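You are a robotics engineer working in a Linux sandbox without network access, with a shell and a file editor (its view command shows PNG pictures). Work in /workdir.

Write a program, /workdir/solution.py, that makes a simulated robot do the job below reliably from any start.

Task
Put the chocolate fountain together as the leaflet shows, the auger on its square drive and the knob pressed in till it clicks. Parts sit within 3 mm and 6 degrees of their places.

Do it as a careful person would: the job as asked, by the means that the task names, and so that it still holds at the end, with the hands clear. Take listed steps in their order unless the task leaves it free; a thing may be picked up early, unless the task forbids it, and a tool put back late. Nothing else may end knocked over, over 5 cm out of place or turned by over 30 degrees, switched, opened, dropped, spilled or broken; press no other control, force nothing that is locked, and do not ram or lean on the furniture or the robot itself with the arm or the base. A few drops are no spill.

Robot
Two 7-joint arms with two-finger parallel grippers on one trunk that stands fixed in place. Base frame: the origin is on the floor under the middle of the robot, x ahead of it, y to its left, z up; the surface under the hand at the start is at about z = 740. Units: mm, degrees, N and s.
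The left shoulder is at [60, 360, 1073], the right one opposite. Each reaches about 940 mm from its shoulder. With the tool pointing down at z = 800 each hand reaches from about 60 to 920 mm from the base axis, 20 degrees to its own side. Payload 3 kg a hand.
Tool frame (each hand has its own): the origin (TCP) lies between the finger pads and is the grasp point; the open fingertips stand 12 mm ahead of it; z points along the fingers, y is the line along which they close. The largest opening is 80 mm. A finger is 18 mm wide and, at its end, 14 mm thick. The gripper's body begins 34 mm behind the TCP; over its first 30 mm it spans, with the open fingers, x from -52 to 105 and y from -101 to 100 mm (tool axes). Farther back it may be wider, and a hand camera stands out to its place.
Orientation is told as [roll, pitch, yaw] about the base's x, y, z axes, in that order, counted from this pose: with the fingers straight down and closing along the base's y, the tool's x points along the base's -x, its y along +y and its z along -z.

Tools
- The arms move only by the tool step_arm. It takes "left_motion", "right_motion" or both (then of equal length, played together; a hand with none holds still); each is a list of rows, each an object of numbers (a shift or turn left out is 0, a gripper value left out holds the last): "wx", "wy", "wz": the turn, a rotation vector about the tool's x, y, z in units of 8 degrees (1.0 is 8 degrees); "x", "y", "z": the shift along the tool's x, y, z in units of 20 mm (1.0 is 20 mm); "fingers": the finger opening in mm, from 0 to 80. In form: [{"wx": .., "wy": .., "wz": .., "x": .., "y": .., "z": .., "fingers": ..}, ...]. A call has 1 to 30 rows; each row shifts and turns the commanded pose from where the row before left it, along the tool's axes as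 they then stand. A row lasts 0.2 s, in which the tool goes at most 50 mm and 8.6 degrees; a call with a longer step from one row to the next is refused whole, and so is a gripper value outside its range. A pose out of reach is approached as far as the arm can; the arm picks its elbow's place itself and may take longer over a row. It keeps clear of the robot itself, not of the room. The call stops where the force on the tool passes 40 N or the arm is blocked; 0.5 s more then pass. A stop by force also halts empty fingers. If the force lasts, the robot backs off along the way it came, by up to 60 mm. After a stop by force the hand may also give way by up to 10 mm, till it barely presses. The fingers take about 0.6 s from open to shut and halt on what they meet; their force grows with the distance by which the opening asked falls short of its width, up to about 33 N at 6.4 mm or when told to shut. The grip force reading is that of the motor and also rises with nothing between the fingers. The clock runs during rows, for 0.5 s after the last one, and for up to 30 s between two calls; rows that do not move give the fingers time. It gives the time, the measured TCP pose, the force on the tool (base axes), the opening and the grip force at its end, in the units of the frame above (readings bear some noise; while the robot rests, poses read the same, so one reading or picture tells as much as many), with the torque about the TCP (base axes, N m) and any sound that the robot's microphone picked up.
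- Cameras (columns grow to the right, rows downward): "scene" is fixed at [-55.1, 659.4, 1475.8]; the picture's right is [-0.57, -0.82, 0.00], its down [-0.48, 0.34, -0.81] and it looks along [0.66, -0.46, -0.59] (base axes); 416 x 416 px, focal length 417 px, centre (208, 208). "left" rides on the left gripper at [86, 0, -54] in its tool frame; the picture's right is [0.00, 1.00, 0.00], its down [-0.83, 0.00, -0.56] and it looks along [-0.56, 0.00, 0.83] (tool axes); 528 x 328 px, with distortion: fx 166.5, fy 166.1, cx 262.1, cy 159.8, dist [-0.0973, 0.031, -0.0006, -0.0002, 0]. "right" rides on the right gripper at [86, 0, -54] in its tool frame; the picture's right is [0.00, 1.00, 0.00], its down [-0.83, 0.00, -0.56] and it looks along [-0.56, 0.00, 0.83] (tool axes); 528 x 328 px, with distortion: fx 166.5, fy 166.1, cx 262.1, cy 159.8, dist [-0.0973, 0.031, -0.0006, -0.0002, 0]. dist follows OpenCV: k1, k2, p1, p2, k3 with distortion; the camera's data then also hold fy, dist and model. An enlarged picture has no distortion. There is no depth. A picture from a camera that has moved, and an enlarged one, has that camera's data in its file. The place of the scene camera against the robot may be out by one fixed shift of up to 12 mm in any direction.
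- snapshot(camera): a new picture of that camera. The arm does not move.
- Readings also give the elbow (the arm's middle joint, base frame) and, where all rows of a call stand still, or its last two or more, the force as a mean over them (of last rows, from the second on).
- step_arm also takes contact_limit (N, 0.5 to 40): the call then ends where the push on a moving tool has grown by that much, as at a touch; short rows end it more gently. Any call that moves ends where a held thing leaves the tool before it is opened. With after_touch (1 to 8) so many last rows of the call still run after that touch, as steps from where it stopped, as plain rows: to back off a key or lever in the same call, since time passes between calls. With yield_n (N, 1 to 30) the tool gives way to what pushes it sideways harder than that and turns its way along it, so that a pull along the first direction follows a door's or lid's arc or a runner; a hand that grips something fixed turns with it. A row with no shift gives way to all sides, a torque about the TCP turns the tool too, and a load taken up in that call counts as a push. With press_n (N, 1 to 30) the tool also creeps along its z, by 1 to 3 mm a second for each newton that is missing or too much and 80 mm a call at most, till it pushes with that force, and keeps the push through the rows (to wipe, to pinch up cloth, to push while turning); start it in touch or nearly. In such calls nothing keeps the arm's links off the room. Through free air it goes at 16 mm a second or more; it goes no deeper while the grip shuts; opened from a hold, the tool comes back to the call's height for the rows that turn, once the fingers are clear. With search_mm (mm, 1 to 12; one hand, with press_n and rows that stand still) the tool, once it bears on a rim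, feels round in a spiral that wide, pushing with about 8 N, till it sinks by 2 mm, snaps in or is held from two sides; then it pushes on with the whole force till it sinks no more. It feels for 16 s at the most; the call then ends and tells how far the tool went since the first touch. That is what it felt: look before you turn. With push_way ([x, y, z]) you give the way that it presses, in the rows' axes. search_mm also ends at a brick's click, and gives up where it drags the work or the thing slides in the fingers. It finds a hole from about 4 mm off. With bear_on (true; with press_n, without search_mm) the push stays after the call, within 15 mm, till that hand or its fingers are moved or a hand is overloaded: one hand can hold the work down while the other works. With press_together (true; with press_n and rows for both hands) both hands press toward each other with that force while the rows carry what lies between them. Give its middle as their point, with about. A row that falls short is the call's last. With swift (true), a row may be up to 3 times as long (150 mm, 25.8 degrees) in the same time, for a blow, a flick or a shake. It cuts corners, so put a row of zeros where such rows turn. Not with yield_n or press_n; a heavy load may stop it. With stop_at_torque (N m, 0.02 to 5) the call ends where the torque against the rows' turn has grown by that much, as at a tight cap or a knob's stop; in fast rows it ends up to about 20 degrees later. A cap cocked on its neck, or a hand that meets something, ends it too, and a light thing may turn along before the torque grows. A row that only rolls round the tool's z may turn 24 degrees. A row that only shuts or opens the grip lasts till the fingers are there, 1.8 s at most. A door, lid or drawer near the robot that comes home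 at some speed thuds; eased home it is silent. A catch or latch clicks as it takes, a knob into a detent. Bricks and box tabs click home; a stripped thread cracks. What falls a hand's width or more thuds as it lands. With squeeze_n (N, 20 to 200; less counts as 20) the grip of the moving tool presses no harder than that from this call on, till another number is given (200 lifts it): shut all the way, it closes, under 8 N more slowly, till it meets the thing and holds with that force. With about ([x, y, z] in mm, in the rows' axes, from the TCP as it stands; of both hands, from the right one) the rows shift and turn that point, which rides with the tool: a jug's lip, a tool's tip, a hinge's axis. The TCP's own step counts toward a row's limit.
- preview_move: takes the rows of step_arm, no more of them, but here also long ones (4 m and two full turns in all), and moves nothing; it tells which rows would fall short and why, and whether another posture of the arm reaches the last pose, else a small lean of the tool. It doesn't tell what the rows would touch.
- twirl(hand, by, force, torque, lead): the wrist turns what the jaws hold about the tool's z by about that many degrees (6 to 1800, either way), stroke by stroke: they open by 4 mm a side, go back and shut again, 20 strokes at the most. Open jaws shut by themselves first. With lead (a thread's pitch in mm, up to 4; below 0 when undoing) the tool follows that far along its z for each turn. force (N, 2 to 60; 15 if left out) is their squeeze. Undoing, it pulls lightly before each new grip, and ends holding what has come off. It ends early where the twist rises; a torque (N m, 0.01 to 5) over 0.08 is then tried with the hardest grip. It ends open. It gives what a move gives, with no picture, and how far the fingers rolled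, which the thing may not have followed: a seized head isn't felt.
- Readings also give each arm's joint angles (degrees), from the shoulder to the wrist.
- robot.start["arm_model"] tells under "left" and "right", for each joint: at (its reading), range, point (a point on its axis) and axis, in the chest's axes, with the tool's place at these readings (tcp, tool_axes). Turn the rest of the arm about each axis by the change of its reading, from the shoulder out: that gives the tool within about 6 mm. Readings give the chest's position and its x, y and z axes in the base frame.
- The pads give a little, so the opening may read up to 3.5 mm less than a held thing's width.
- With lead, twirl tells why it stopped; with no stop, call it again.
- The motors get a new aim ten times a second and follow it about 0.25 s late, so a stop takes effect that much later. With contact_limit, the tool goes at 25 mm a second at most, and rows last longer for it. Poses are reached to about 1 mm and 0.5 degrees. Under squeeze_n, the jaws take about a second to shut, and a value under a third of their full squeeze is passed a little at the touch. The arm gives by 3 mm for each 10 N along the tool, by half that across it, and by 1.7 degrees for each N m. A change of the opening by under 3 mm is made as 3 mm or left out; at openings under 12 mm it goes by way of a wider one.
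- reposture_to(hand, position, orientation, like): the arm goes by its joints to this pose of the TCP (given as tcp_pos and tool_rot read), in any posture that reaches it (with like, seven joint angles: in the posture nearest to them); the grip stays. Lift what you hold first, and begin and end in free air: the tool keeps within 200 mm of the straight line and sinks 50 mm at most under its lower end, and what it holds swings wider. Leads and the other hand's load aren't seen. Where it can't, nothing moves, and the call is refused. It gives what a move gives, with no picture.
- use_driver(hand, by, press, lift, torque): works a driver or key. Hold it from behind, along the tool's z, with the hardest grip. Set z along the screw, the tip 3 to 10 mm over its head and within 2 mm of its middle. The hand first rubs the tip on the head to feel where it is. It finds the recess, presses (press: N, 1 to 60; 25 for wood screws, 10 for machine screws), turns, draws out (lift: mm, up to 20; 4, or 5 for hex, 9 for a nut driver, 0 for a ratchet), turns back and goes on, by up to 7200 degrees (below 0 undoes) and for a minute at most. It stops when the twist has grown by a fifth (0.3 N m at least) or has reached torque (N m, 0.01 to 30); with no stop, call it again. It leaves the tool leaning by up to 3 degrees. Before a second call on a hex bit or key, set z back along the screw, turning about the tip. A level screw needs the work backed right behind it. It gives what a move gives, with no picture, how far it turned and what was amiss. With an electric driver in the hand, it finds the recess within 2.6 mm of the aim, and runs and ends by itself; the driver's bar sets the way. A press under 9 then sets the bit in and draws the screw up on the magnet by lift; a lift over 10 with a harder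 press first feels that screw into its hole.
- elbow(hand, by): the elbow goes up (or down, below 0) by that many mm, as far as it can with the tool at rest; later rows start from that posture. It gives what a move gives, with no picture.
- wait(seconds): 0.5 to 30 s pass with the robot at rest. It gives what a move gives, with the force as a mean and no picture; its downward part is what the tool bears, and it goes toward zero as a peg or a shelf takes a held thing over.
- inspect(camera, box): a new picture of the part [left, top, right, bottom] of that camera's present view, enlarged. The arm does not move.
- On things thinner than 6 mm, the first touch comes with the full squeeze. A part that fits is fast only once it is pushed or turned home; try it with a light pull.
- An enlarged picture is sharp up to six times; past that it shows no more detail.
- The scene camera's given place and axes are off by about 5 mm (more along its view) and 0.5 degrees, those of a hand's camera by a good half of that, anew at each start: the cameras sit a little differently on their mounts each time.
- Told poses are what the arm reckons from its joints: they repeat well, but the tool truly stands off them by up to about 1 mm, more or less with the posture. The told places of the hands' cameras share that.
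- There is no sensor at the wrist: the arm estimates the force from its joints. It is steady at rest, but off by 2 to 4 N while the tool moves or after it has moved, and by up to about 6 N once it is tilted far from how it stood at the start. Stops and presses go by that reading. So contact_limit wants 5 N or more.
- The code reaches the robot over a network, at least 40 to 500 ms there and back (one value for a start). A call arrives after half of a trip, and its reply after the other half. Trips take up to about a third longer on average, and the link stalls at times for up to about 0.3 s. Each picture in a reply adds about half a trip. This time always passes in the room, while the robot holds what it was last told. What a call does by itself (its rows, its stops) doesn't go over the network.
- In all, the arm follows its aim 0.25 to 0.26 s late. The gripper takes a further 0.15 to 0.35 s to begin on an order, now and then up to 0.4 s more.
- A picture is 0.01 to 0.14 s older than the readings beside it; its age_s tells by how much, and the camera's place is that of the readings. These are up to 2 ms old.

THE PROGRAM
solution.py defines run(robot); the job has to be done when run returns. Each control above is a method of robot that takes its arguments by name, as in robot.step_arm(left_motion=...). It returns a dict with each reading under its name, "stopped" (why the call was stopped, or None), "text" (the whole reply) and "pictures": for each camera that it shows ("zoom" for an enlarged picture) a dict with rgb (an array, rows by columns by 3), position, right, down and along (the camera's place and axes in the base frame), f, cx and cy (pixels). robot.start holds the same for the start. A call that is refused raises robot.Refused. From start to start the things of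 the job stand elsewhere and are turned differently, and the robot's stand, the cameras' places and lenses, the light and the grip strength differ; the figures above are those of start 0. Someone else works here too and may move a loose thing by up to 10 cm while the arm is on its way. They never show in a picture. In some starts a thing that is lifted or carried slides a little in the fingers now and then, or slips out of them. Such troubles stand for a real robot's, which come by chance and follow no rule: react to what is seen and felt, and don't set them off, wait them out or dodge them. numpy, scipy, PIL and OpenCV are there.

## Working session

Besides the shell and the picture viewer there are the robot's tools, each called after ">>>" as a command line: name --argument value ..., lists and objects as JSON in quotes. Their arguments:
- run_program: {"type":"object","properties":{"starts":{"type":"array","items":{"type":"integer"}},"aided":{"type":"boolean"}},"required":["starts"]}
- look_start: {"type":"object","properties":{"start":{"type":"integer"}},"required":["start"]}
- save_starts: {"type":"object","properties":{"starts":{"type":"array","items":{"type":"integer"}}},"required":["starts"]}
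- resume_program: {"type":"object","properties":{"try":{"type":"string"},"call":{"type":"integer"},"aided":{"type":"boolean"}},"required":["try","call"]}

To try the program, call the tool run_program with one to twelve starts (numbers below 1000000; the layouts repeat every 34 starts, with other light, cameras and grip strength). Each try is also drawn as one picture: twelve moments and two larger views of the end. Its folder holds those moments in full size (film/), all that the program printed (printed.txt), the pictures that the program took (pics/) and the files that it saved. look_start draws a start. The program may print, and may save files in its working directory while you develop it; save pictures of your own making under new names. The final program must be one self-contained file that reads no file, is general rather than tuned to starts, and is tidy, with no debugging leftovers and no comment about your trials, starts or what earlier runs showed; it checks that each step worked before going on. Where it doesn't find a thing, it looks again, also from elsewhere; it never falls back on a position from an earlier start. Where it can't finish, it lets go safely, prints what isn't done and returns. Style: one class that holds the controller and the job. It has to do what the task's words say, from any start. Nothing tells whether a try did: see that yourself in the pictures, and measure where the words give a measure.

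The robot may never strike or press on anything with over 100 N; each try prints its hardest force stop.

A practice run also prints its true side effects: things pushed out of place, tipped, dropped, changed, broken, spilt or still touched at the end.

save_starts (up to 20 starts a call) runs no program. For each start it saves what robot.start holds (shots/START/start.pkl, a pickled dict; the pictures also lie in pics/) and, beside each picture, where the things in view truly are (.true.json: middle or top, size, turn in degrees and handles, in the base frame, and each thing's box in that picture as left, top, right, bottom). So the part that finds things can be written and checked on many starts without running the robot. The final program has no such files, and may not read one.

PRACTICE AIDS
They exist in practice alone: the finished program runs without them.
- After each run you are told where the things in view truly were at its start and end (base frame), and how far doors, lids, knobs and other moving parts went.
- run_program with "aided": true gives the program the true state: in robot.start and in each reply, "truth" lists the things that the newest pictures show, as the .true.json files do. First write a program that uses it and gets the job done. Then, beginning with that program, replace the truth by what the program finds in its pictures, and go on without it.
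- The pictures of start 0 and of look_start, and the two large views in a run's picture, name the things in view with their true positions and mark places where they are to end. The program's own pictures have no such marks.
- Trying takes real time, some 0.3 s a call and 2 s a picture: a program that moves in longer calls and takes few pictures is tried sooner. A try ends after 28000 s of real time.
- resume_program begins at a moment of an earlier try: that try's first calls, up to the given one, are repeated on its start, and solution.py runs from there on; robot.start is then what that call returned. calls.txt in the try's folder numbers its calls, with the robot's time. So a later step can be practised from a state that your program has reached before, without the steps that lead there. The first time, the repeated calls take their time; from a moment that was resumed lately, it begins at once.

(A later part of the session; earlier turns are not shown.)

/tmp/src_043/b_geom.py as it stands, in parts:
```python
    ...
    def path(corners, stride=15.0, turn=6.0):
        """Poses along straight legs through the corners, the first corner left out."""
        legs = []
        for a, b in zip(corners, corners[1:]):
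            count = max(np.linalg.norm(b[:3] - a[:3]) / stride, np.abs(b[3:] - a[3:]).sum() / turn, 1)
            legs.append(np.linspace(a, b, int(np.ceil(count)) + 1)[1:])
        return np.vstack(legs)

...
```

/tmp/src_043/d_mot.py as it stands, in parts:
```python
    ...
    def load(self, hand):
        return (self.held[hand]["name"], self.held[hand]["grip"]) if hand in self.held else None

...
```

>>> run_program --starts '[142,143,144,145,146,147,148,149,150,151,152,153]' --aided true

```text
start 142: the program ran to its end; ended at 480 s after 285 calls; force stops 0; side effects: none; picture: runs/044_start142/film.png
truly, at the start (base frame, mm): fountain base middle [694.0, -59.0, 778.0], turned -89.0 degrees; fountain basin middle [584.0, 173.0, 757.0], turned 103.0 degrees; auger middle [844.0, 14.0, 837.0], turned -100.0 degrees; fountain column middle [727.0, -213.0, 824.0], turned 3.0 degrees; large fountain tier middle [504.0, -129.0, 756.0], turned 103.0 degrees; middle fountain tier middle [873.0, -338.0, 756.0], turned 21.0 degrees; small fountain tier middle [605.0, -375.0, 756.0], turned -131.0 degrees; fountain crown middle [828.0, 204.0, 753.0], turned 43.0 degrees; crown knob middle [818.0, 342.0, 751.0], turned -170.0 degrees; knob stand middle [815.0, 295.0, 750.0], turned -90.0 degrees; leaflet middle [1004.0, 220.0, 873.0], turned -90.0 degrees; auger stand middle [844.0, 14.0, 761.0], turned -100.0 degrees
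truly, at the end (base frame, mm): fountain base middle [694.0, -59.0, 778.0], turned -89.0 degrees; fountain basin middle [694.0, -59.0, 807.0], turned 86.0 degrees; auger middle [693.0, -59.0, 869.0], turned -179.0 degrees; fountain column middle [693.0, -59.0, 878.0], turned 18.0 degrees; large fountain tier middle [693.0, -58.0, 850.0], turned 38.0 degrees; middle fountain tier middle [692.0, -59.0, 888.0], turned 51.0 degrees; small fountain tier middle [693.0, -58.0, 924.0], turned -171.0 degrees; fountain crown middle [693.0, -58.0, 966.0], turned 73.0 degrees; crown knob middle [693.0, -58.0, 977.0], turned 124.0 degrees
The fountain is put together.
clock 480 calls 285 cpu 78 stack 9 click True

start 143: the program ran to its end; ended at 468 s after 278 calls; force stops 0; side effects: none; picture: runs/044_start143/film.png
truly, at the start (base frame, mm): fountain base middle [646.0, 41.0, 778.0], turned 5.0 degrees; fountain basin middle [530.0, 282.0, 757.0], turned 65.0 degrees; auger middle [796.0, 169.0, 837.0], turned -98.0 degrees; fountain column middle [761.0, -112.0, 824.0], turned -103.0 degrees; large fountain tier middle [543.0, -157.0, 756.0], turned -91.0 degrees; middle fountain tier middle [804.0, -230.0, 756.0], turned -12.0 degrees; small fountain tier middle [872.0, -30.0, 756.0], turned 68.0 degrees; fountain crown middle [804.0, 309.0, 753.0], turned -103.0 degrees; crown knob middle [724.0, 227.0, 751.0], turned 2.0 degrees; knob stand middle [765.0, 395.0, 750.0], turned -90.0 degrees; auger stand middle [796.0, 169.0, 761.0], turned -98.0 degrees
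truly, at the end (base frame, mm): fountain base middle [646.0, 41.0, 778.0], turned 5.0 degrees; fountain basin middle [646.0, 42.0, 807.0], turned 49.0 degrees; auger middle [646.0, 42.0, 869.0], turned -85.0 degrees; fountain column middle [645.0, 43.0, 878.0], turned -89.0 degrees; large fountain tier middle [645.0, 43.0, 850.0], turned -76.0 degrees; middle fountain tier middle [645.0, 42.0, 888.0], turned 3.0 degrees; small fountain tier middle [645.0, 43.0, 924.0], turned 113.0 degrees; fountain crown middle [646.0, 43.0, 966.0], turned -104.0 degrees; crown knob middle [646.0, 43.0, 977.0], turned -93.0 degrees
The fountain is put together.
clock 468 calls 278 cpu 78 stack 9 click True

start 144: the program ran to its end; ended at 495 s after 297 calls; force stops 0; side effects: none; picture: runs/044_start144/film.png
truly, at the start (base frame, mm): fountain base middle [559.0, 0.0, 778.0], turned 150.0 degrees; fountain basin middle [575.0, 217.0, 757.0], turned -178.0 degrees; auger middle [788.0, 130.0, 837.0], turned -94.0 degrees; fountain column middle [744.0, 25.0, 824.0], turned 52.0 degrees; large fountain tier middle [582.0, -208.0, 756.0], turned -18.0 degrees; middle fountain tier middle [806.0, -292.0, 756.0], turned 135.0 degrees; small fountain tier middle [530.0, -366.0, 756.0], turned 101.0 degrees; fountain crown middle [716.0, 230.0, 753.0], turned 0.0 degrees; crown knob middle [661.0, 344.0, 751.0], turned -96.0 degrees
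truly, at the end (base frame, mm): fountain base middle [559.0, 0.0, 778.0], turned 150.0 degrees; fountain basin middle [559.0, 0.0, 807.0], turned 167.0 degrees; auger middle [559.0, 0.0, 869.0], turned -35.0 degrees; fountain column middle [559.0, -1.0, 878.0], turned 52.0 degrees; large fountain tier middle [559.0, 0.0, 850.0], turned 16.0 degrees; middle fountain tier middle [559.0, 0.0, 888.0], turned 165.0 degrees; small fountain tier middle [559.0, -1.0, 924.0], turned 132.0 degrees; fountain crown middle [558.0, 0.0, 966.0], turned -15.0 degrees; crown knob middle [558.0, 0.0, 977.0], turned 88.0 degrees
Trouble: the auger slipped out of the fingers
Trouble: the large tier slipped out of the fingers
The fountain is put together.
clock 495 calls 297 cpu 67 stack 9 click True

start 145: the program ran to its end; ended at 505 s after 282 calls; force stops 0; side effects: none; picture: runs/044_start145/film.png
truly, at the start (base frame, mm): fountain base middle [503.0, 128.0, 778.0], turned 149.0 degrees; fountain basin middle [611.0, 380.0, 757.0], turned 96.0 degrees; auger middle [721.0, 195.0, 837.0], turned -93.0 degrees; fountain column middle [615.0, -211.0, 824.0], turned -91.0 degrees; large fountain tier middle [484.0, -94.0, 756.0], turned -5.0 degrees; middle fountain tier middle [778.0, -34.0, 756.0], turned 5.0 degrees; small fountain tier middle [594.0, -332.0, 756.0], turned -88.0 degrees; fountain crown middle [802.0, 96.0, 753.0], turned 59.0 degrees; crown knob middle [811.0, 363.0, 751.0], turned 159.0 degrees
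truly, at the end (base frame, mm): fountain base middle [502.0, 128.0, 778.0], turned 149.0 degrees; fountain basin middle [502.0, 128.0, 807.0], turned 69.0 degrees; auger middle [502.0, 128.0, 869.0], turned -122.0 degrees; fountain column middle [502.0, 128.0, 878.0], turned -61.0 degrees; large fountain tier middle [502.0, 129.0, 850.0], turned 9.0 degrees; middle fountain tier middle [501.0, 128.0, 888.0], turned 21.0 degrees; small fountain tier middle [501.0, 128.0, 924.0], turned -42.0 degrees; fountain crown middle [501.0, 128.0, 966.0], turned 14.0 degrees; crown knob middle [501.0, 128.0, 977.0], turned -79.0 degrees
The fountain is put together.
clock 505 calls 282 cpu 75 stack 9 click True

start 146: the program ran to its end; ended at 618 s after 354 calls; force stops 0; side effects: none; picture: runs/044_start146/film.png
truly, at the start (base frame, mm): fountain base middle [630.0, -70.0, 778.0], turned -176.0 degrees; fountain basin middle [501.0, 187.0, 757.0], turned -6.0 degrees; auger middle [769.0, 93.0, 837.0], turned -103.0 degrees; fountain column middle [773.0, -95.0, 824.0], turned -103.0 degrees; large fountain tier middle [593.0, -301.0, 756.0], turned -88.0 degrees; middle fountain tier middle [879.0, -335.0, 756.0], turned 12.0 degrees; small fountain tier middle [722.0, -460.0, 756.0], turned -150.0 degrees; fountain crown middle [797.0, 206.0, 753.0], turned 168.0 degrees; crown knob middle [704.0, 202.0, 751.0], turned 163.0 degrees; knob stand middle [765.0, 295.0, 750.0], turned -90.0 degrees; auger stand middle [769.0, 93.0, 761.0], turned -103.0 degrees; leaflet middle [954.0, 220.0, 873.0], turned -90.0 degrees
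truly, at the end (base frame, mm): fountain base middle [569.0, -20.0, 778.0], turned -177.0 degrees; fountain basin middle [569.0, -20.0, 807.0], turned -51.0 degrees; fountain column middle [570.0, -19.0, 878.0], turned -76.0 degrees; large fountain tier middle [570.0, -19.0, 850.0], turned -55.0 degrees; middle fountain tier middle [570.0, -19.0, 888.0], turned 42.0 degrees; small fountain tier middle [570.0, -19.0, 924.0], turned -105.0 degrees; fountain crown middle [570.0, -19.0, 966.0], turned -162.0 degrees; crown knob middle [570.0, -19.0, 977.0], turned 125.0 degrees
MOVED base call 29
MOVED base call 30
MOVED base call 31
Trouble: the right camera's views of the base disagree
Trouble: the basin slipped out of the fingers
Trouble: the column slipped out of the fingers
Trouble: the knob slipped out of the fingers
The fountain is put together.
clock 618 calls 354 cpu 110 stack 9 click True

start 147: the program ran to its end; ended at 596 s after 356 calls; force stops 0; side effects: none; picture: runs/044_start147/film.png
truly, at the start (base frame, mm): fountain base middle [513.0, 119.0, 778.0], turned -11.0 degrees; fountain basin middle [470.0, 372.0, 757.0], turned 26.0 degrees; auger middle [793.0, 232.0, 837.0], turned -81.0 degrees; fountain column middle [670.0, 247.0, 824.0], turned 129.0 degrees; large fountain tier middle [723.0, 51.0, 756.0], turned -158.0 degrees; middle fountain tier middle [880.0, -139.0, 756.0], turned 163.0 degrees; small fountain tier middle [566.0, -140.0, 756.0], turned -126.0 degrees; fountain crown middle [725.0, 334.0, 753.0], turned 13.0 degrees; crown knob middle [713.0, 544.0, 751.0], turned -39.0 degrees; knob stand middle [679.0, 489.0, 750.0], turned -70.0 degrees
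truly, at the end (base frame, mm): fountain base middle [513.0, 119.0, 778.0], turned -11.0 degrees; fountain basin middle [514.0, 119.0, 807.0], turned -3.0 degrees; fountain column middle [515.0, 119.0, 878.0], turned 116.0 degrees; large fountain tier middle [514.0, 119.0, 850.0], turned -166.0 degrees; middle fountain tier middle [514.0, 119.0, 888.0], turned 147.0 degrees; small fountain tier middle [515.0, 119.0, 924.0], turned -166.0 degrees; fountain crown middle [515.0, 119.0, 966.0], turned -15.0 degrees; crown knob middle [515.0, 119.0, 977.0], turned -64.0 degrees
Trouble: the basin slipped out of the fingers
Trouble: the large tier slipped out of the fingers
Trouble: the small tier slipped out of the fingers
Trouble: the crown slipped out of the fingers
The fountain is put together.
clock 596 calls 356 cpu 96 stack 9 click True

start 148: the program ran to its end; ended at 610 s after 300 calls; force stops 0; side effects: none; picture: runs/044_start148/film.png
truly, at the start (base frame, mm): fountain base middle [546.0, 214.0, 778.0], turned -170.0 degrees; fountain basin middle [480.0, 459.0, 757.0], turned 18.0 degrees; auger middle [702.0, 264.0, 837.0], turned -76.0 degrees; fountain column middle [932.0, 123.0, 824.0], turned -21.0 degrees; large fountain tier middle [613.0, 4.0, 756.0], turned 100.0 degrees; middle fountain tier middle [792.0, 31.0, 756.0], turned -119.0 degrees; small fountain tier middle [582.0, -211.0, 756.0], turned -165.0 degrees; fountain crown middle [774.0, 164.0, 753.0], turned -171.0 degrees; crown knob middle [802.0, 230.0, 751.0], turned -179.0 degrees; auger stand middle [702.0, 264.0, 761.0], turned -76.0 degrees; knob stand middle [765.0, 545.0, 750.0], turned -90.0 degrees
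truly, at the end (base frame, mm): fountain base middle [546.0, 214.0, 778.0], turned -170.0 degrees; fountain basin middle [546.0, 215.0, 807.0], turned -9.0 degrees; fountain column middle [545.0, 215.0, 878.0], turned -65.0 degrees; large fountain tier middle [545.0, 215.0, 850.0], turned 115.0 degrees; middle fountain tier middle [545.0, 215.0, 888.0], turned 144.0 degrees; small fountain tier middle [545.0, 215.0, 924.0], turned -135.0 degrees; fountain crown middle [545.0, 214.0, 966.0], turned 114.0 degrees; crown knob middle [545.0, 214.0, 977.0], turned -40.0 degrees
Trouble: the middle tier slipped out of the fingers
Trouble: the middle tier slipped out of the fingers
The fountain is put together.
clock 609 calls 300 cpu 76 stack 9 click True

start 149: the program ran to its end; ended at 606 s after 339 calls; force stops 0; side effects: none; picture: runs/044_start149/film.png
truly, at the start (base frame, mm): fountain base middle [581.0, -47.0, 778.0], turned 180.0 degrees; fountain basin middle [643.0, 255.0, 757.0], turned -156.0 degrees; auger middle [772.0, 51.0, 837.0], turned -56.0 degrees; fountain column middle [858.0, -73.0, 824.0], turned -58.0 degrees; large fountain tier middle [693.0, -231.0, 756.0], turned 70.0 degrees; middle fountain tier middle [894.0, -441.0, 756.0], turned -44.0 degrees; small fountain tier middle [601.0, -444.0, 756.0], turned 153.0 degrees; fountain crown middle [793.0, 437.0, 753.0], turned 110.0 degrees; crown knob middle [671.0, 81.0, 751.0], turned -53.0 degrees; auger stand middle [772.0, 51.0, 761.0], turned -56.0 degrees; knob stand middle [815.0, 295.0, 750.0], turned -90.0 degrees; leaflet middle [996.0, 220.0, 873.0], turned -91.0 degrees
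truly, at the end (base frame, mm): fountain base middle [581.0, -47.0, 778.0], turned 180.0 degrees; fountain basin middle [581.0, -46.0, 807.0], turned 174.0 degrees; auger middle [581.0, -47.0, 869.0], turned -90.0 degrees; fountain column middle [582.0, -47.0, 878.0], turned 1.0 degrees; large fountain tier middle [582.0, -47.0, 850.0], turned 86.0 degrees; middle fountain tier middle [581.0, -47.0, 888.0], turned 77.0 degrees; small fountain tier middle [582.0, -46.0, 924.0], turned -167.0 degrees; fountain crown middle [582.0, -47.0, 966.0], turned 64.0 degrees; crown knob middle [582.0, -47.0, 977.0], turned -87.0 degrees
Trouble: the auger slipped out of the fingers
Trouble: the middle tier slipped out of the fingers
Trouble: the small tier slipped out of the fingers
Trouble: the small tier isn't where it was
Trouble: the small tier slipped out of the fingers
The fountain is put together.
clock 606 calls 339 cpu 74 stack 9 click True

start 150: the program ran to its end; ended at 503 s after 295 calls; force stops 0; side effects: none; picture: runs/044_start150/film.png
truly, at the start (base frame, mm): fountain base middle [612.0, -2.0, 778.0], turned -92.0 degrees; fountain basin middle [622.0, 206.0, 757.0], turned 87.0 degrees; auger middle [783.0, 138.0, 837.0], turned -101.0 degrees; fountain column middle [755.0, -128.0, 824.0], turned -137.0 degrees; large fountain tier middle [529.0, -185.0, 756.0], turned -81.0 degrees; middle fountain tier middle [894.0, -247.0, 756.0], turned 97.0 degrees; small fountain tier middle [571.0, -335.0, 756.0], turned 166.0 degrees; fountain crown middle [760.0, -35.0, 753.0], turned 41.0 degrees; crown knob middle [785.0, 439.0, 751.0], turned 3.0 degrees; auger stand middle [783.0, 138.0, 761.0], turned -101.0 degrees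; knob stand middle [769.0, 386.0, 750.0], turned -54.0 degrees
truly, at the end (base frame, mm): fountain base middle [612.0, -2.0, 778.0], turned -92.0 degrees; fountain basin middle [612.0, -2.0, 807.0], turned 72.0 degrees; auger middle [612.0, -2.0, 869.0], turned -92.0 degrees; fountain column middle [611.0, -2.0, 878.0], turned -120.0 degrees; large fountain tier middle [612.0, -1.0, 850.0], turned -52.0 degrees; middle fountain tier middle [611.0, -2.0, 888.0], turned 68.0 degrees; small fountain tier middle [612.0, -2.0, 924.0], turned -163.0 degrees; fountain crown middle [611.0, -2.0, 966.0], turned 132.0 degrees; crown knob middle [611.0, -2.0, 977.0], turned 124.0 degrees
The fountain is put together.
clock 503 calls 295 cpu 96 stack 9 click True

start 151: the program ran to its end; ended at 472 s after 269 calls; force stops 0; side effects: none; picture: runs/044_start151/film.png
truly, at the start (base frame, mm): fountain base middle [591.0, -51.0, 778.0], turned -170.0 degrees; fountain basin middle [594.0, 157.0, 757.0], turned -95.0 degrees; auger middle [769.0, 141.0, 837.0], turned -111.0 degrees; fountain column middle [892.0, -157.0, 824.0], turned 30.0 degrees; large fountain tier middle [609.0, -244.0, 756.0], turned -74.0 degrees; middle fountain tier middle [800.0, -370.0, 756.0], turned -50.0 degrees; small fountain tier middle [595.0, -452.0, 756.0], turned -32.0 degrees; fountain crown middle [778.0, -65.0, 753.0], turned -73.0 degrees; crown knob middle [689.0, 294.0, 751.0], turned 64.0 degrees; auger stand middle [769.0, 141.0, 761.0], turned -111.0 degrees; knob stand middle [765.0, 295.0, 750.0], turned -90.0 degrees; leaflet middle [951.0, 235.0, 873.0], turned -89.0 degrees
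truly, at the end (base frame, mm): fountain base middle [590.0, -51.0, 778.0], turned -171.0 degrees; fountain basin middle [591.0, -52.0, 807.0], turned -110.0 degrees; auger middle [591.0, -52.0, 869.0], turned -171.0 degrees; fountain column middle [591.0, -53.0, 878.0], turned 91.0 degrees; large fountain tier middle [591.0, -53.0, 850.0], turned -19.0 degrees; middle fountain tier middle [591.0, -53.0, 888.0], turned -23.0 degrees; small fountain tier middle [591.0, -53.0, 924.0], turned 13.0 degrees; fountain crown middle [591.0, -52.0, 966.0], turned 62.0 degrees; crown knob middle [591.0, -52.0, 977.0], turned 88.0 degrees
The fountain is put together.
clock 472 calls 269 cpu 55 stack 9 click True

start 152: the program ran to its end; ended at 659 s after 319 calls; force stops 0; side effects: none; picture: runs/044_start152/film.png
truly, at the start (base frame, mm): fountain base middle [560.0, 143.0, 778.0], turned 168.0 degrees; fountain basin middle [530.0, 391.0, 757.0], turned 21.0 degrees; auger middle [764.0, 307.0, 837.0], turned -113.0 degrees; fountain column middle [727.0, 97.0, 824.0], turned 6.0 degrees; large fountain tier middle [527.0, -64.0, 756.0], turned -90.0 degrees; middle fountain tier middle [870.0, -78.0, 756.0], turned 52.0 degrees; small fountain tier middle [446.0, -264.0, 756.0], turned -33.0 degrees; fountain crown middle [839.0, 60.0, 753.0], turned -116.0 degrees; crown knob middle [712.0, 174.0, 751.0], turned -171.0 degrees; auger stand middle [764.0, 307.0, 761.0], turned -113.0 degrees; knob stand middle [765.0, 445.0, 750.0], turned -90.0 degrees
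truly, at the end (base frame, mm): fountain base middle [560.0, 143.0, 778.0], turned 168.0 degrees; fountain basin middle [560.0, 143.0, 807.0], turned -9.0 degrees; fountain column middle [560.0, 143.0, 878.0], turned -8.0 degrees; large fountain tier middle [560.0, 144.0, 850.0], turned -76.0 degrees; middle fountain tier middle [560.0, 144.0, 888.0], turned 165.0 degrees; small fountain tier middle [561.0, 143.0, 924.0], turned -7.0 degrees; fountain crown middle [560.0, 144.0, 966.0], turned -177.0 degrees; crown knob middle [560.0, 144.0, 977.0], turned 138.0 degrees
Trouble: the middle tier slipped out of the fingers
Trouble: the small tier slipped out of the fingers
The fountain is put together.
clock 659 calls 319 cpu 78 stack 9 click True

start 153: the program ran to its end; ended at 627 s after 338 calls; force stops 0; side effects: none; picture: runs/044_start153/film.png
truly, at the start (base frame, mm): fountain base middle [610.0, 110.0, 778.0], turned -123.0 degrees; fountain basin middle [561.0, 361.0, 757.0], turned -128.0 degrees; auger middle [794.0, 192.0, 837.0], turned -81.0 degrees; fountain column middle [874.0, 60.0, 824.0], turned -69.0 degrees; large fountain tier middle [567.0, -107.0, 756.0], turned -96.0 degrees; middle fountain tier middle [856.0, -119.0, 756.0], turned -8.0 degrees; small fountain tier middle [720.0, -258.0, 756.0], turned 88.0 degrees; fountain crown middle [774.0, 19.0, 753.0], turned -62.0 degrees; crown knob middle [824.0, 310.0, 751.0], turned 146.0 degrees; auger stand middle [794.0, 192.0, 761.0], turned -81.0 degrees; knob stand middle [765.0, 445.0, 750.0], turned -90.0 degrees; leaflet middle [954.0, 370.0, 873.0], turned -90.0 degrees
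truly, at the end (base frame, mm): fountain base middle [663.0, 85.0, 778.0], turned -125.0 degrees; fountain basin middle [663.0, 85.0, 807.0], turned -158.0 degrees; auger middle [663.0, 85.0, 869.0], turned -125.0 degrees; fountain column middle [663.0, 84.0, 878.0], turned -23.0 degrees; large fountain tier middle [663.0, 83.0, 850.0], turned -81.0 degrees; middle fountain tier middle [664.0, 85.0, 888.0], turned -9.0 degrees; small fountain tier middle [663.0, 84.0, 924.0], turned 103.0 degrees; fountain crown middle [663.0, 83.0, 966.0], turned -46.0 degrees; crown knob middle [663.0, 83.0, 977.0], turned -86.0 degrees
MOVED base call 29
Trouble: the right camera's views of the base disagree
Trouble: the large tier hung on the column
The fountain is put together.
clock 627 calls 338 cpu 82 stack 9 click True
```

```bash
cd /workdir && for d in runs/044_start* runs/041_start*; do python3 - $d <<'EOF'
import sys,re
L=open(sys.argv[1]+'/log.txt').read().split('\n')
for i,l in enumerate(L):
    if l.startswith('!!') and 'slipped' in l:
        s=re.sub(r' J \[[^]]*\] dE \[[^]]*\]','',L[i-4]); s=re.sub(r' +',' ',s)
        print(sys.argv[1][-3:],l[3:-27],'|',s[:135])
EOF
done; grep -B12 -A6 'auger slipped' runs/044_start144/log.txt | sed -E 's/ J \[[^]]*\] dE \[[^]]*\]//' | cut -c1-160
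```

```text
144 pick the auger |  #91 t130 l n6 [789.3 130.5 925.6] [ 0.1 0.3 -0.3] F [ 1.3 0.2 -0.9] w 0.0 STOP stopped in row 6 (the held thing left the tool; the com
144 put the large tier |  #154 t258 r n8 [ 583.6 -209.2 969.2] [ 0.5 15. 0.2] F [1.4 0.8 0.5] w 0.0 STOP stopped in row 6 ( the held thing left the tool; the co
146 pick the basin |  #105 t151 r n6 [501.3 187.7 800.7] [-0.1 -0.3 45. ] F [-0.3 -1.4 -1.1] w 48.3 STOP stopped in row 4 ( the held thing left the tool; th
146 pick the column |  #167 t251 r n6 [773.5 -94.8 932.3] [-0.1 -0.1 14.8] F [ 0.4 -0.9 -1.3] w 22.7 STOP stopped in row 6 ( the held thing left the tool; th
146 set_down the knob |  #292 t493 l n10 [626.4 390.1 805.4] [ 0.1 -0.1 5.8] F [-0.2 -1.1 -1.6] w 0.0 STOP stopped in row 8 (the held thing left the tool; the 
147 put the basin |  #75 t103 l n5 [471.4 371.7 894.5] [ 0.2 10.1 0.1] F [0.8 0. 0.2] w 0.0 STOP stopped in row 3 (the held thing left the tool; the comman
147 put the large tier |  #160 t246 r n9 [ 721.2 49.1 1042.5] [ 0.1 -12. 60. ] F [ 0.8 -0.2 0.4] w 41.7 STOP stopped in row 9 ( the held thing left the tool; th
147 pick the small tier |  #228 t363 l n6 [ 565.1 -139.9 812.9] [ 0.1 0. -45. ] F [1.2 0. 1.7] w 0.0 STOP stopped in row 6 (the held thing left the tool; the com
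147 put the crown |  #268 t430 l n8 [726. 333.1 903.9] [ 0.1 0.1 -15.1] F [-0.6 -1.1 0.9] w 0.0 STOP stopped in row 4 (the held thing left the tool; the co
148 pick the middle tier |  #154 t300 l n6 [790.9 30.9 814.3] [ 0.2 -12. -0.2] F [-1.2 2.5 1.4] w 35.7 STOP stopped in row 6 (the held thing left the tool; the co
148 put the middle tier |  #170 t332 l n9 [ 792.1 27.5 1044.8] [ 0.2 -24.1 14.5] F [-1. 0.3 0.9] w 29.7 STOP stopped in row 9 (the held thing left the tool; the 
149 pick the auger |  #104 t161 l n6 [770.3 52.8 928. ] [ 0. -12. -30.8] F [ 0.4 -1.1 -1.2] w 0.0 STOP stopped in row 6 (the held thing left the tool; the c
149 pick the middle tier |  #190 t324 r n6 [ 891.4 -442.1 816.4] [ 0.2 -23.5 -0.1] F [-0.4 1.6 -2.7] w 35.8 STOP stopped in row 6 ( the held thing left the tool; 
149 put the small tier |  #228 t398 r n8 [ 602.5 -444.8 912. ] [ 0.2 14.7 -14.9] F [-1.3 2.5 -2.5] w 0.0 STOP stopped in row 4 ( the held thing left the tool; t
149 put the small tier |  #249 t435 r n8 [ 570.2 -533.8 940.3] [ 0. 14.7 -15.5] F [-1.6 3.3 0.6] w 0.0 STOP stopped in row 5 ( the held thing left the tool; the
152 put the middle tier |  #167 t330 r n9 [868.6 -77.7 989.8] [ -0.3 -33.2 0.1] F [-2.9 1.3 2.5] w 0.0 STOP stopped in row 7 ( the held thing left the tool; the 
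152 pick the small tier |  #207 t416 l n6 [ 446.1 -262.9 812.9] [ 0. 0. -60.] F [-2.1 -1.1 -0.5] w 29.8 STOP stopped in row 6 (the held thing left the tool; the 
120 put the column |  #118 t158 r n9 [ 739.1 -159.9 1046.7] [ 0.3 0. 15. ] F [ 0.7 0.4 -0.5] w 0.0 STOP stopped in row 5 ( the held thing left the tool; the
125 put the basin |  #83 t110 r n3 [538.6 191. 855.6] [ 0.3 0. 45.2] F [ 0.6 -0.8 0.4] w 6.4 STOP stopped in row 3 ( the held thing left the tool; the comm
139 pick the auger |  #94 t141 l n6 [782.8 88.1 927.3] [ -0.3 -11.8 -15.4] F [-0.5 -0.3 0. ] w 0.0 STOP stopped in row 6 (the held thing left the tool; the 
  #85 seek auger stand l q0.87 [789.3 130.3 739. ] lean 0.0 yaw 175.9 d [-1.4 -0.3 -1. ] truth d[  1.3   0.3 -11. ] yaw -94.0 tilt 0 0.4s
PLAN auger left [789.3 130.3 886.    0.    0.   -0.2] merit 48 gap 22 20
>> pick
   #86 t122 l n3 [790.8 130.8 952.3] [ 0.  -0.4  0. ] F [-2.2 -0.6 -0.2] w 38.2  
   #87 t124 l n4 [789.3 130.4 915.6] [ 0.1 -0.2  0. ] F [-0.1 -0.3  0.1] w 38.2  
  #88 seek auger l q0.81 [788.4 130.5 762.4] lean 0.0 yaw -94.1 d [-0.9  0.1  0.4] truth d[0.4 0.5 0.4] yaw -94.0 tilt 0 0.3s
   #89 t127 l n9 [789.8 130.  886.4] [ 0.1  0.3 -0.3] F [ 0.1 -0.6  0.5] w 38.2 {'contact_limit': 8} 
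   #90 t128 l n3 [789.8 130.  886.4] [ 0.1  0.3 -0.3] F [ 0.1 -0.5  0.6] w 20.3  
   #91 t130 l n6 [789.3 130.5 925.6] [ 0.1  0.3 -0.3] F [ 1.3  0.2 -0.9] w 0.0  STOP stopped in row 6 (the held thing left the tool; the commanded p
   #92 t132 l n3 [789.3 130.6 925.4] [ 0.1  0.3 -0.3] F [ 1.2  0.1 -1. ] w 32.0  
   #93 t133 l n4 [789.2 130.4 970.3] [ 0.1  0.3 -0.3] F [ 0.5  0.1 -0.8] w 32.0  
   #94 t135 l n3 [789.2 130.3 970.3] [ 0.1  0.3 -0.3] F [ 0.4  0.1 -0.8] w 79.7  
!! pick the auger slipped out of the fingers
>> fit auger
   #95 t136 l n3 [ 789.   130.6 1020.6] [ 0.1  0.3 -0.3] F [-0.7 -1.3 -1. ] w 79.7  
  #97 seek auger l q0.72 [788.7 130.6 762.1] lean 0.1 yaw -94.1 d [-0.6  0.3  0.1] truth d[0.7 0.6 0.1] yaw -100.0 tilt 0 0.3s
>> survey
>> park right
   #98 t141 l n10 [788.1 131.1 952.1] [  0.  -12.  -44.9] F [-0.5 -1.1  0.1] w 79.7  
```

```bash
cd /workdir && python3 - <<'EOF'
import pickle,glob,numpy as np,os
R=[]
for d in sorted(glob.glob('runs/0[1-4]*')):
    if not os.path.exists(d+'/log.pkl'): continue
    try: T=pickle.load(open(d+'/log.pkl','rb'))['truth']
    except Exception: continue
    if 'auger' in T and 'base' in T and abs(T['auger']['centre'][2]-869)<2 and np.hypot(*np.subtract(T['auger']['centre'],T['base']['centre'])[:2])<4:
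        off=(T['auger']['yaw']-T['base']['yaw']+45)%90-45; sl='auger slipped' in open(d+'/log.txt').read()
        R.append((d[5:],off,sl))
a=np.array([r[1] for r in R]); print(len(a),np.unique(np.abs(a),return_counts=True))
print([r for r in R if abs(r[1])>=3 or r[2]])
EOF
grep -A32 'PLAN auger' runs/044_start144/log.txt | tail -26 | sed -E 's/ J \[[^]]*\] dE \[[^]]*\]//' | cut -c1-150
```

```text
108 (array([0., 1., 2., 3., 5.]), array([65, 28, 13,  1,  1]))
[('022_start23', -2.0, True), ('023_start56', -1.0, True), ('029_start115', 0.0, True), ('041_start137', 3.0, False), ('041_start139', -1.0, True), ('044_start144', -5.0, True), ('044_start149', 0.0, True)]
   #105 t151 l n6 [787.9 131.4 927.1] [  0.  -12.  -44.9] F [-0.5 -1.8 -1.5] w 20.0  
>> put left
>> park right
  #106 seek auger l q0.85 [788.9 130.9 802.1] lean 0.0 yaw -94.0 d [-0.2  0.6  0.7] truth d[-0.2  0.9  0.1] yaw -101.0 tilt 0 0.4s
   #107 t154 l n5 [ 787.9  130.7 1025.4] [  0.  -12.  -44.9] F [-2.6 -2.1  0.3] w 20.0  
   #108 t157 l n11 [559.1   1.1 965.4] [  0.1 -12.1  17.7] F [-0.8 -1.2  1. ] w 20.0  
  #109 seek basin l q0.90 [559.6   0.2 789.9] lean 0.0 yaw -15.2 d [-0.8 -0.6 -1. ] truth d[ 0.6  0.2 -0.1] yaw 167.0 tilt 0 0.2s
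  #110 seek drive l q0.90 [559.4   0.7 739.8] lean 0.0 yaw 57.5 d [-0.2  0.5 -0. ]  0.2s
  #111 seek auger l q0.91 [559.9   1.4 840. ] lean 0.0 yaw -31.4 d [-0.2 -0.6 -0.4] truth d[-0.1  0.5  1. ] yaw -38.0 tilt 0 0.4s
   #112 t159 l n3 [558.4   0.1 948.6] [  0.1 -12.1  16.9] F [-0.9 -1.6  0.4] w 20.0  
   #113 t161 l n14 [558.4   0.  939.7] [  0.1 -12.   16.9] F [-1.5 -0.6  0. ] w 20.0 {'contact_limit': 7} STOP stopped in row 6 (the force on the tool
   #114 t180 l n2 [558.4  -0.7 918.5] [  0.4 -12.6  19. ] F [-1.5  0.2  1.4] w 20.0 {'press_n': 8, 'search_mm': 4, 'push_way': [0.20791169081775931, -
LOW auger slide 0 height -0.8 True
   #115 t181 l n3 [558.4  -0.6 918.5] [  0.4 -12.6  19. ] F [-1.4  0.   1.1] w 32.0  
   #116 t183 l n4 [558.3  -0.5 963.3] [  0.4 -12.6  19. ] F [ 0.  -0.5  0.7] w 32.0  
   #117 t185 l n3 [558.3  -0.5 963.3] [  0.4 -12.6  19. ] F [ 0.  -0.5  0.7] w 79.7  
>> check left auger
  #118 seek auger l q0.75 [559.4   0.3 793.6] lean 0.2 yaw -30.0 d [ 0.  -0.4 -0.3] truth d[ 0.6  0.4 -0.4] yaw -36.0 tilt 0 0.2s
>> fit column
>> park left
   #119 t190 l n2 [523.2  -0.2 973.1] [ -0.1 -12.9  19.1] F [ 0.  -1.6 -0.2] w 79.7  
   #120 t193 l n13 [ 340.6  469.9 1080. ] [0.  0.1 0. ] F [-0.3 -1.7  0.9] w 79.7  
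   #121 t195 l n0 [ 340.1  469.9 1079.9] [0.  0.1 0. ] ELBOW 
   #122 t199 r n16 [741.5  23.9 958.2] [  0.  -12.   29.9] F [-0.3  0.1  1.9] w 80.0  
   #123 t200 r n0 [742.   24.1 958.7] [  0.  -12.1  29.9] ELBOW 
  #124 seek column r q0.80 [743.1  24.4 741.3] lean 0.0 yaw 0.0 d [ 0.3 -0.3  1.3] truth d[-0.9 -0.6  1.3] yaw 52.0 tilt 0 0.3s
```

```bash
cd /workdir && cat final.sh && ./final.sh && wc -l solution.py && awk 'length>120' solution.py | head; ls runs | tail -5
```

```text
#!/bin/bash
# final.sh : the self-contained program
cd /workdir; (cat src/*.py; printf '\n\ndef run(robot):\n    Fountain(robot).build()\n') > solution.py; python3 -c "import ast;ast.parse(open('solution.py').read())"
1591 solution.py
044_start149
044_start150
044_start151
044_start152
044_start153
```

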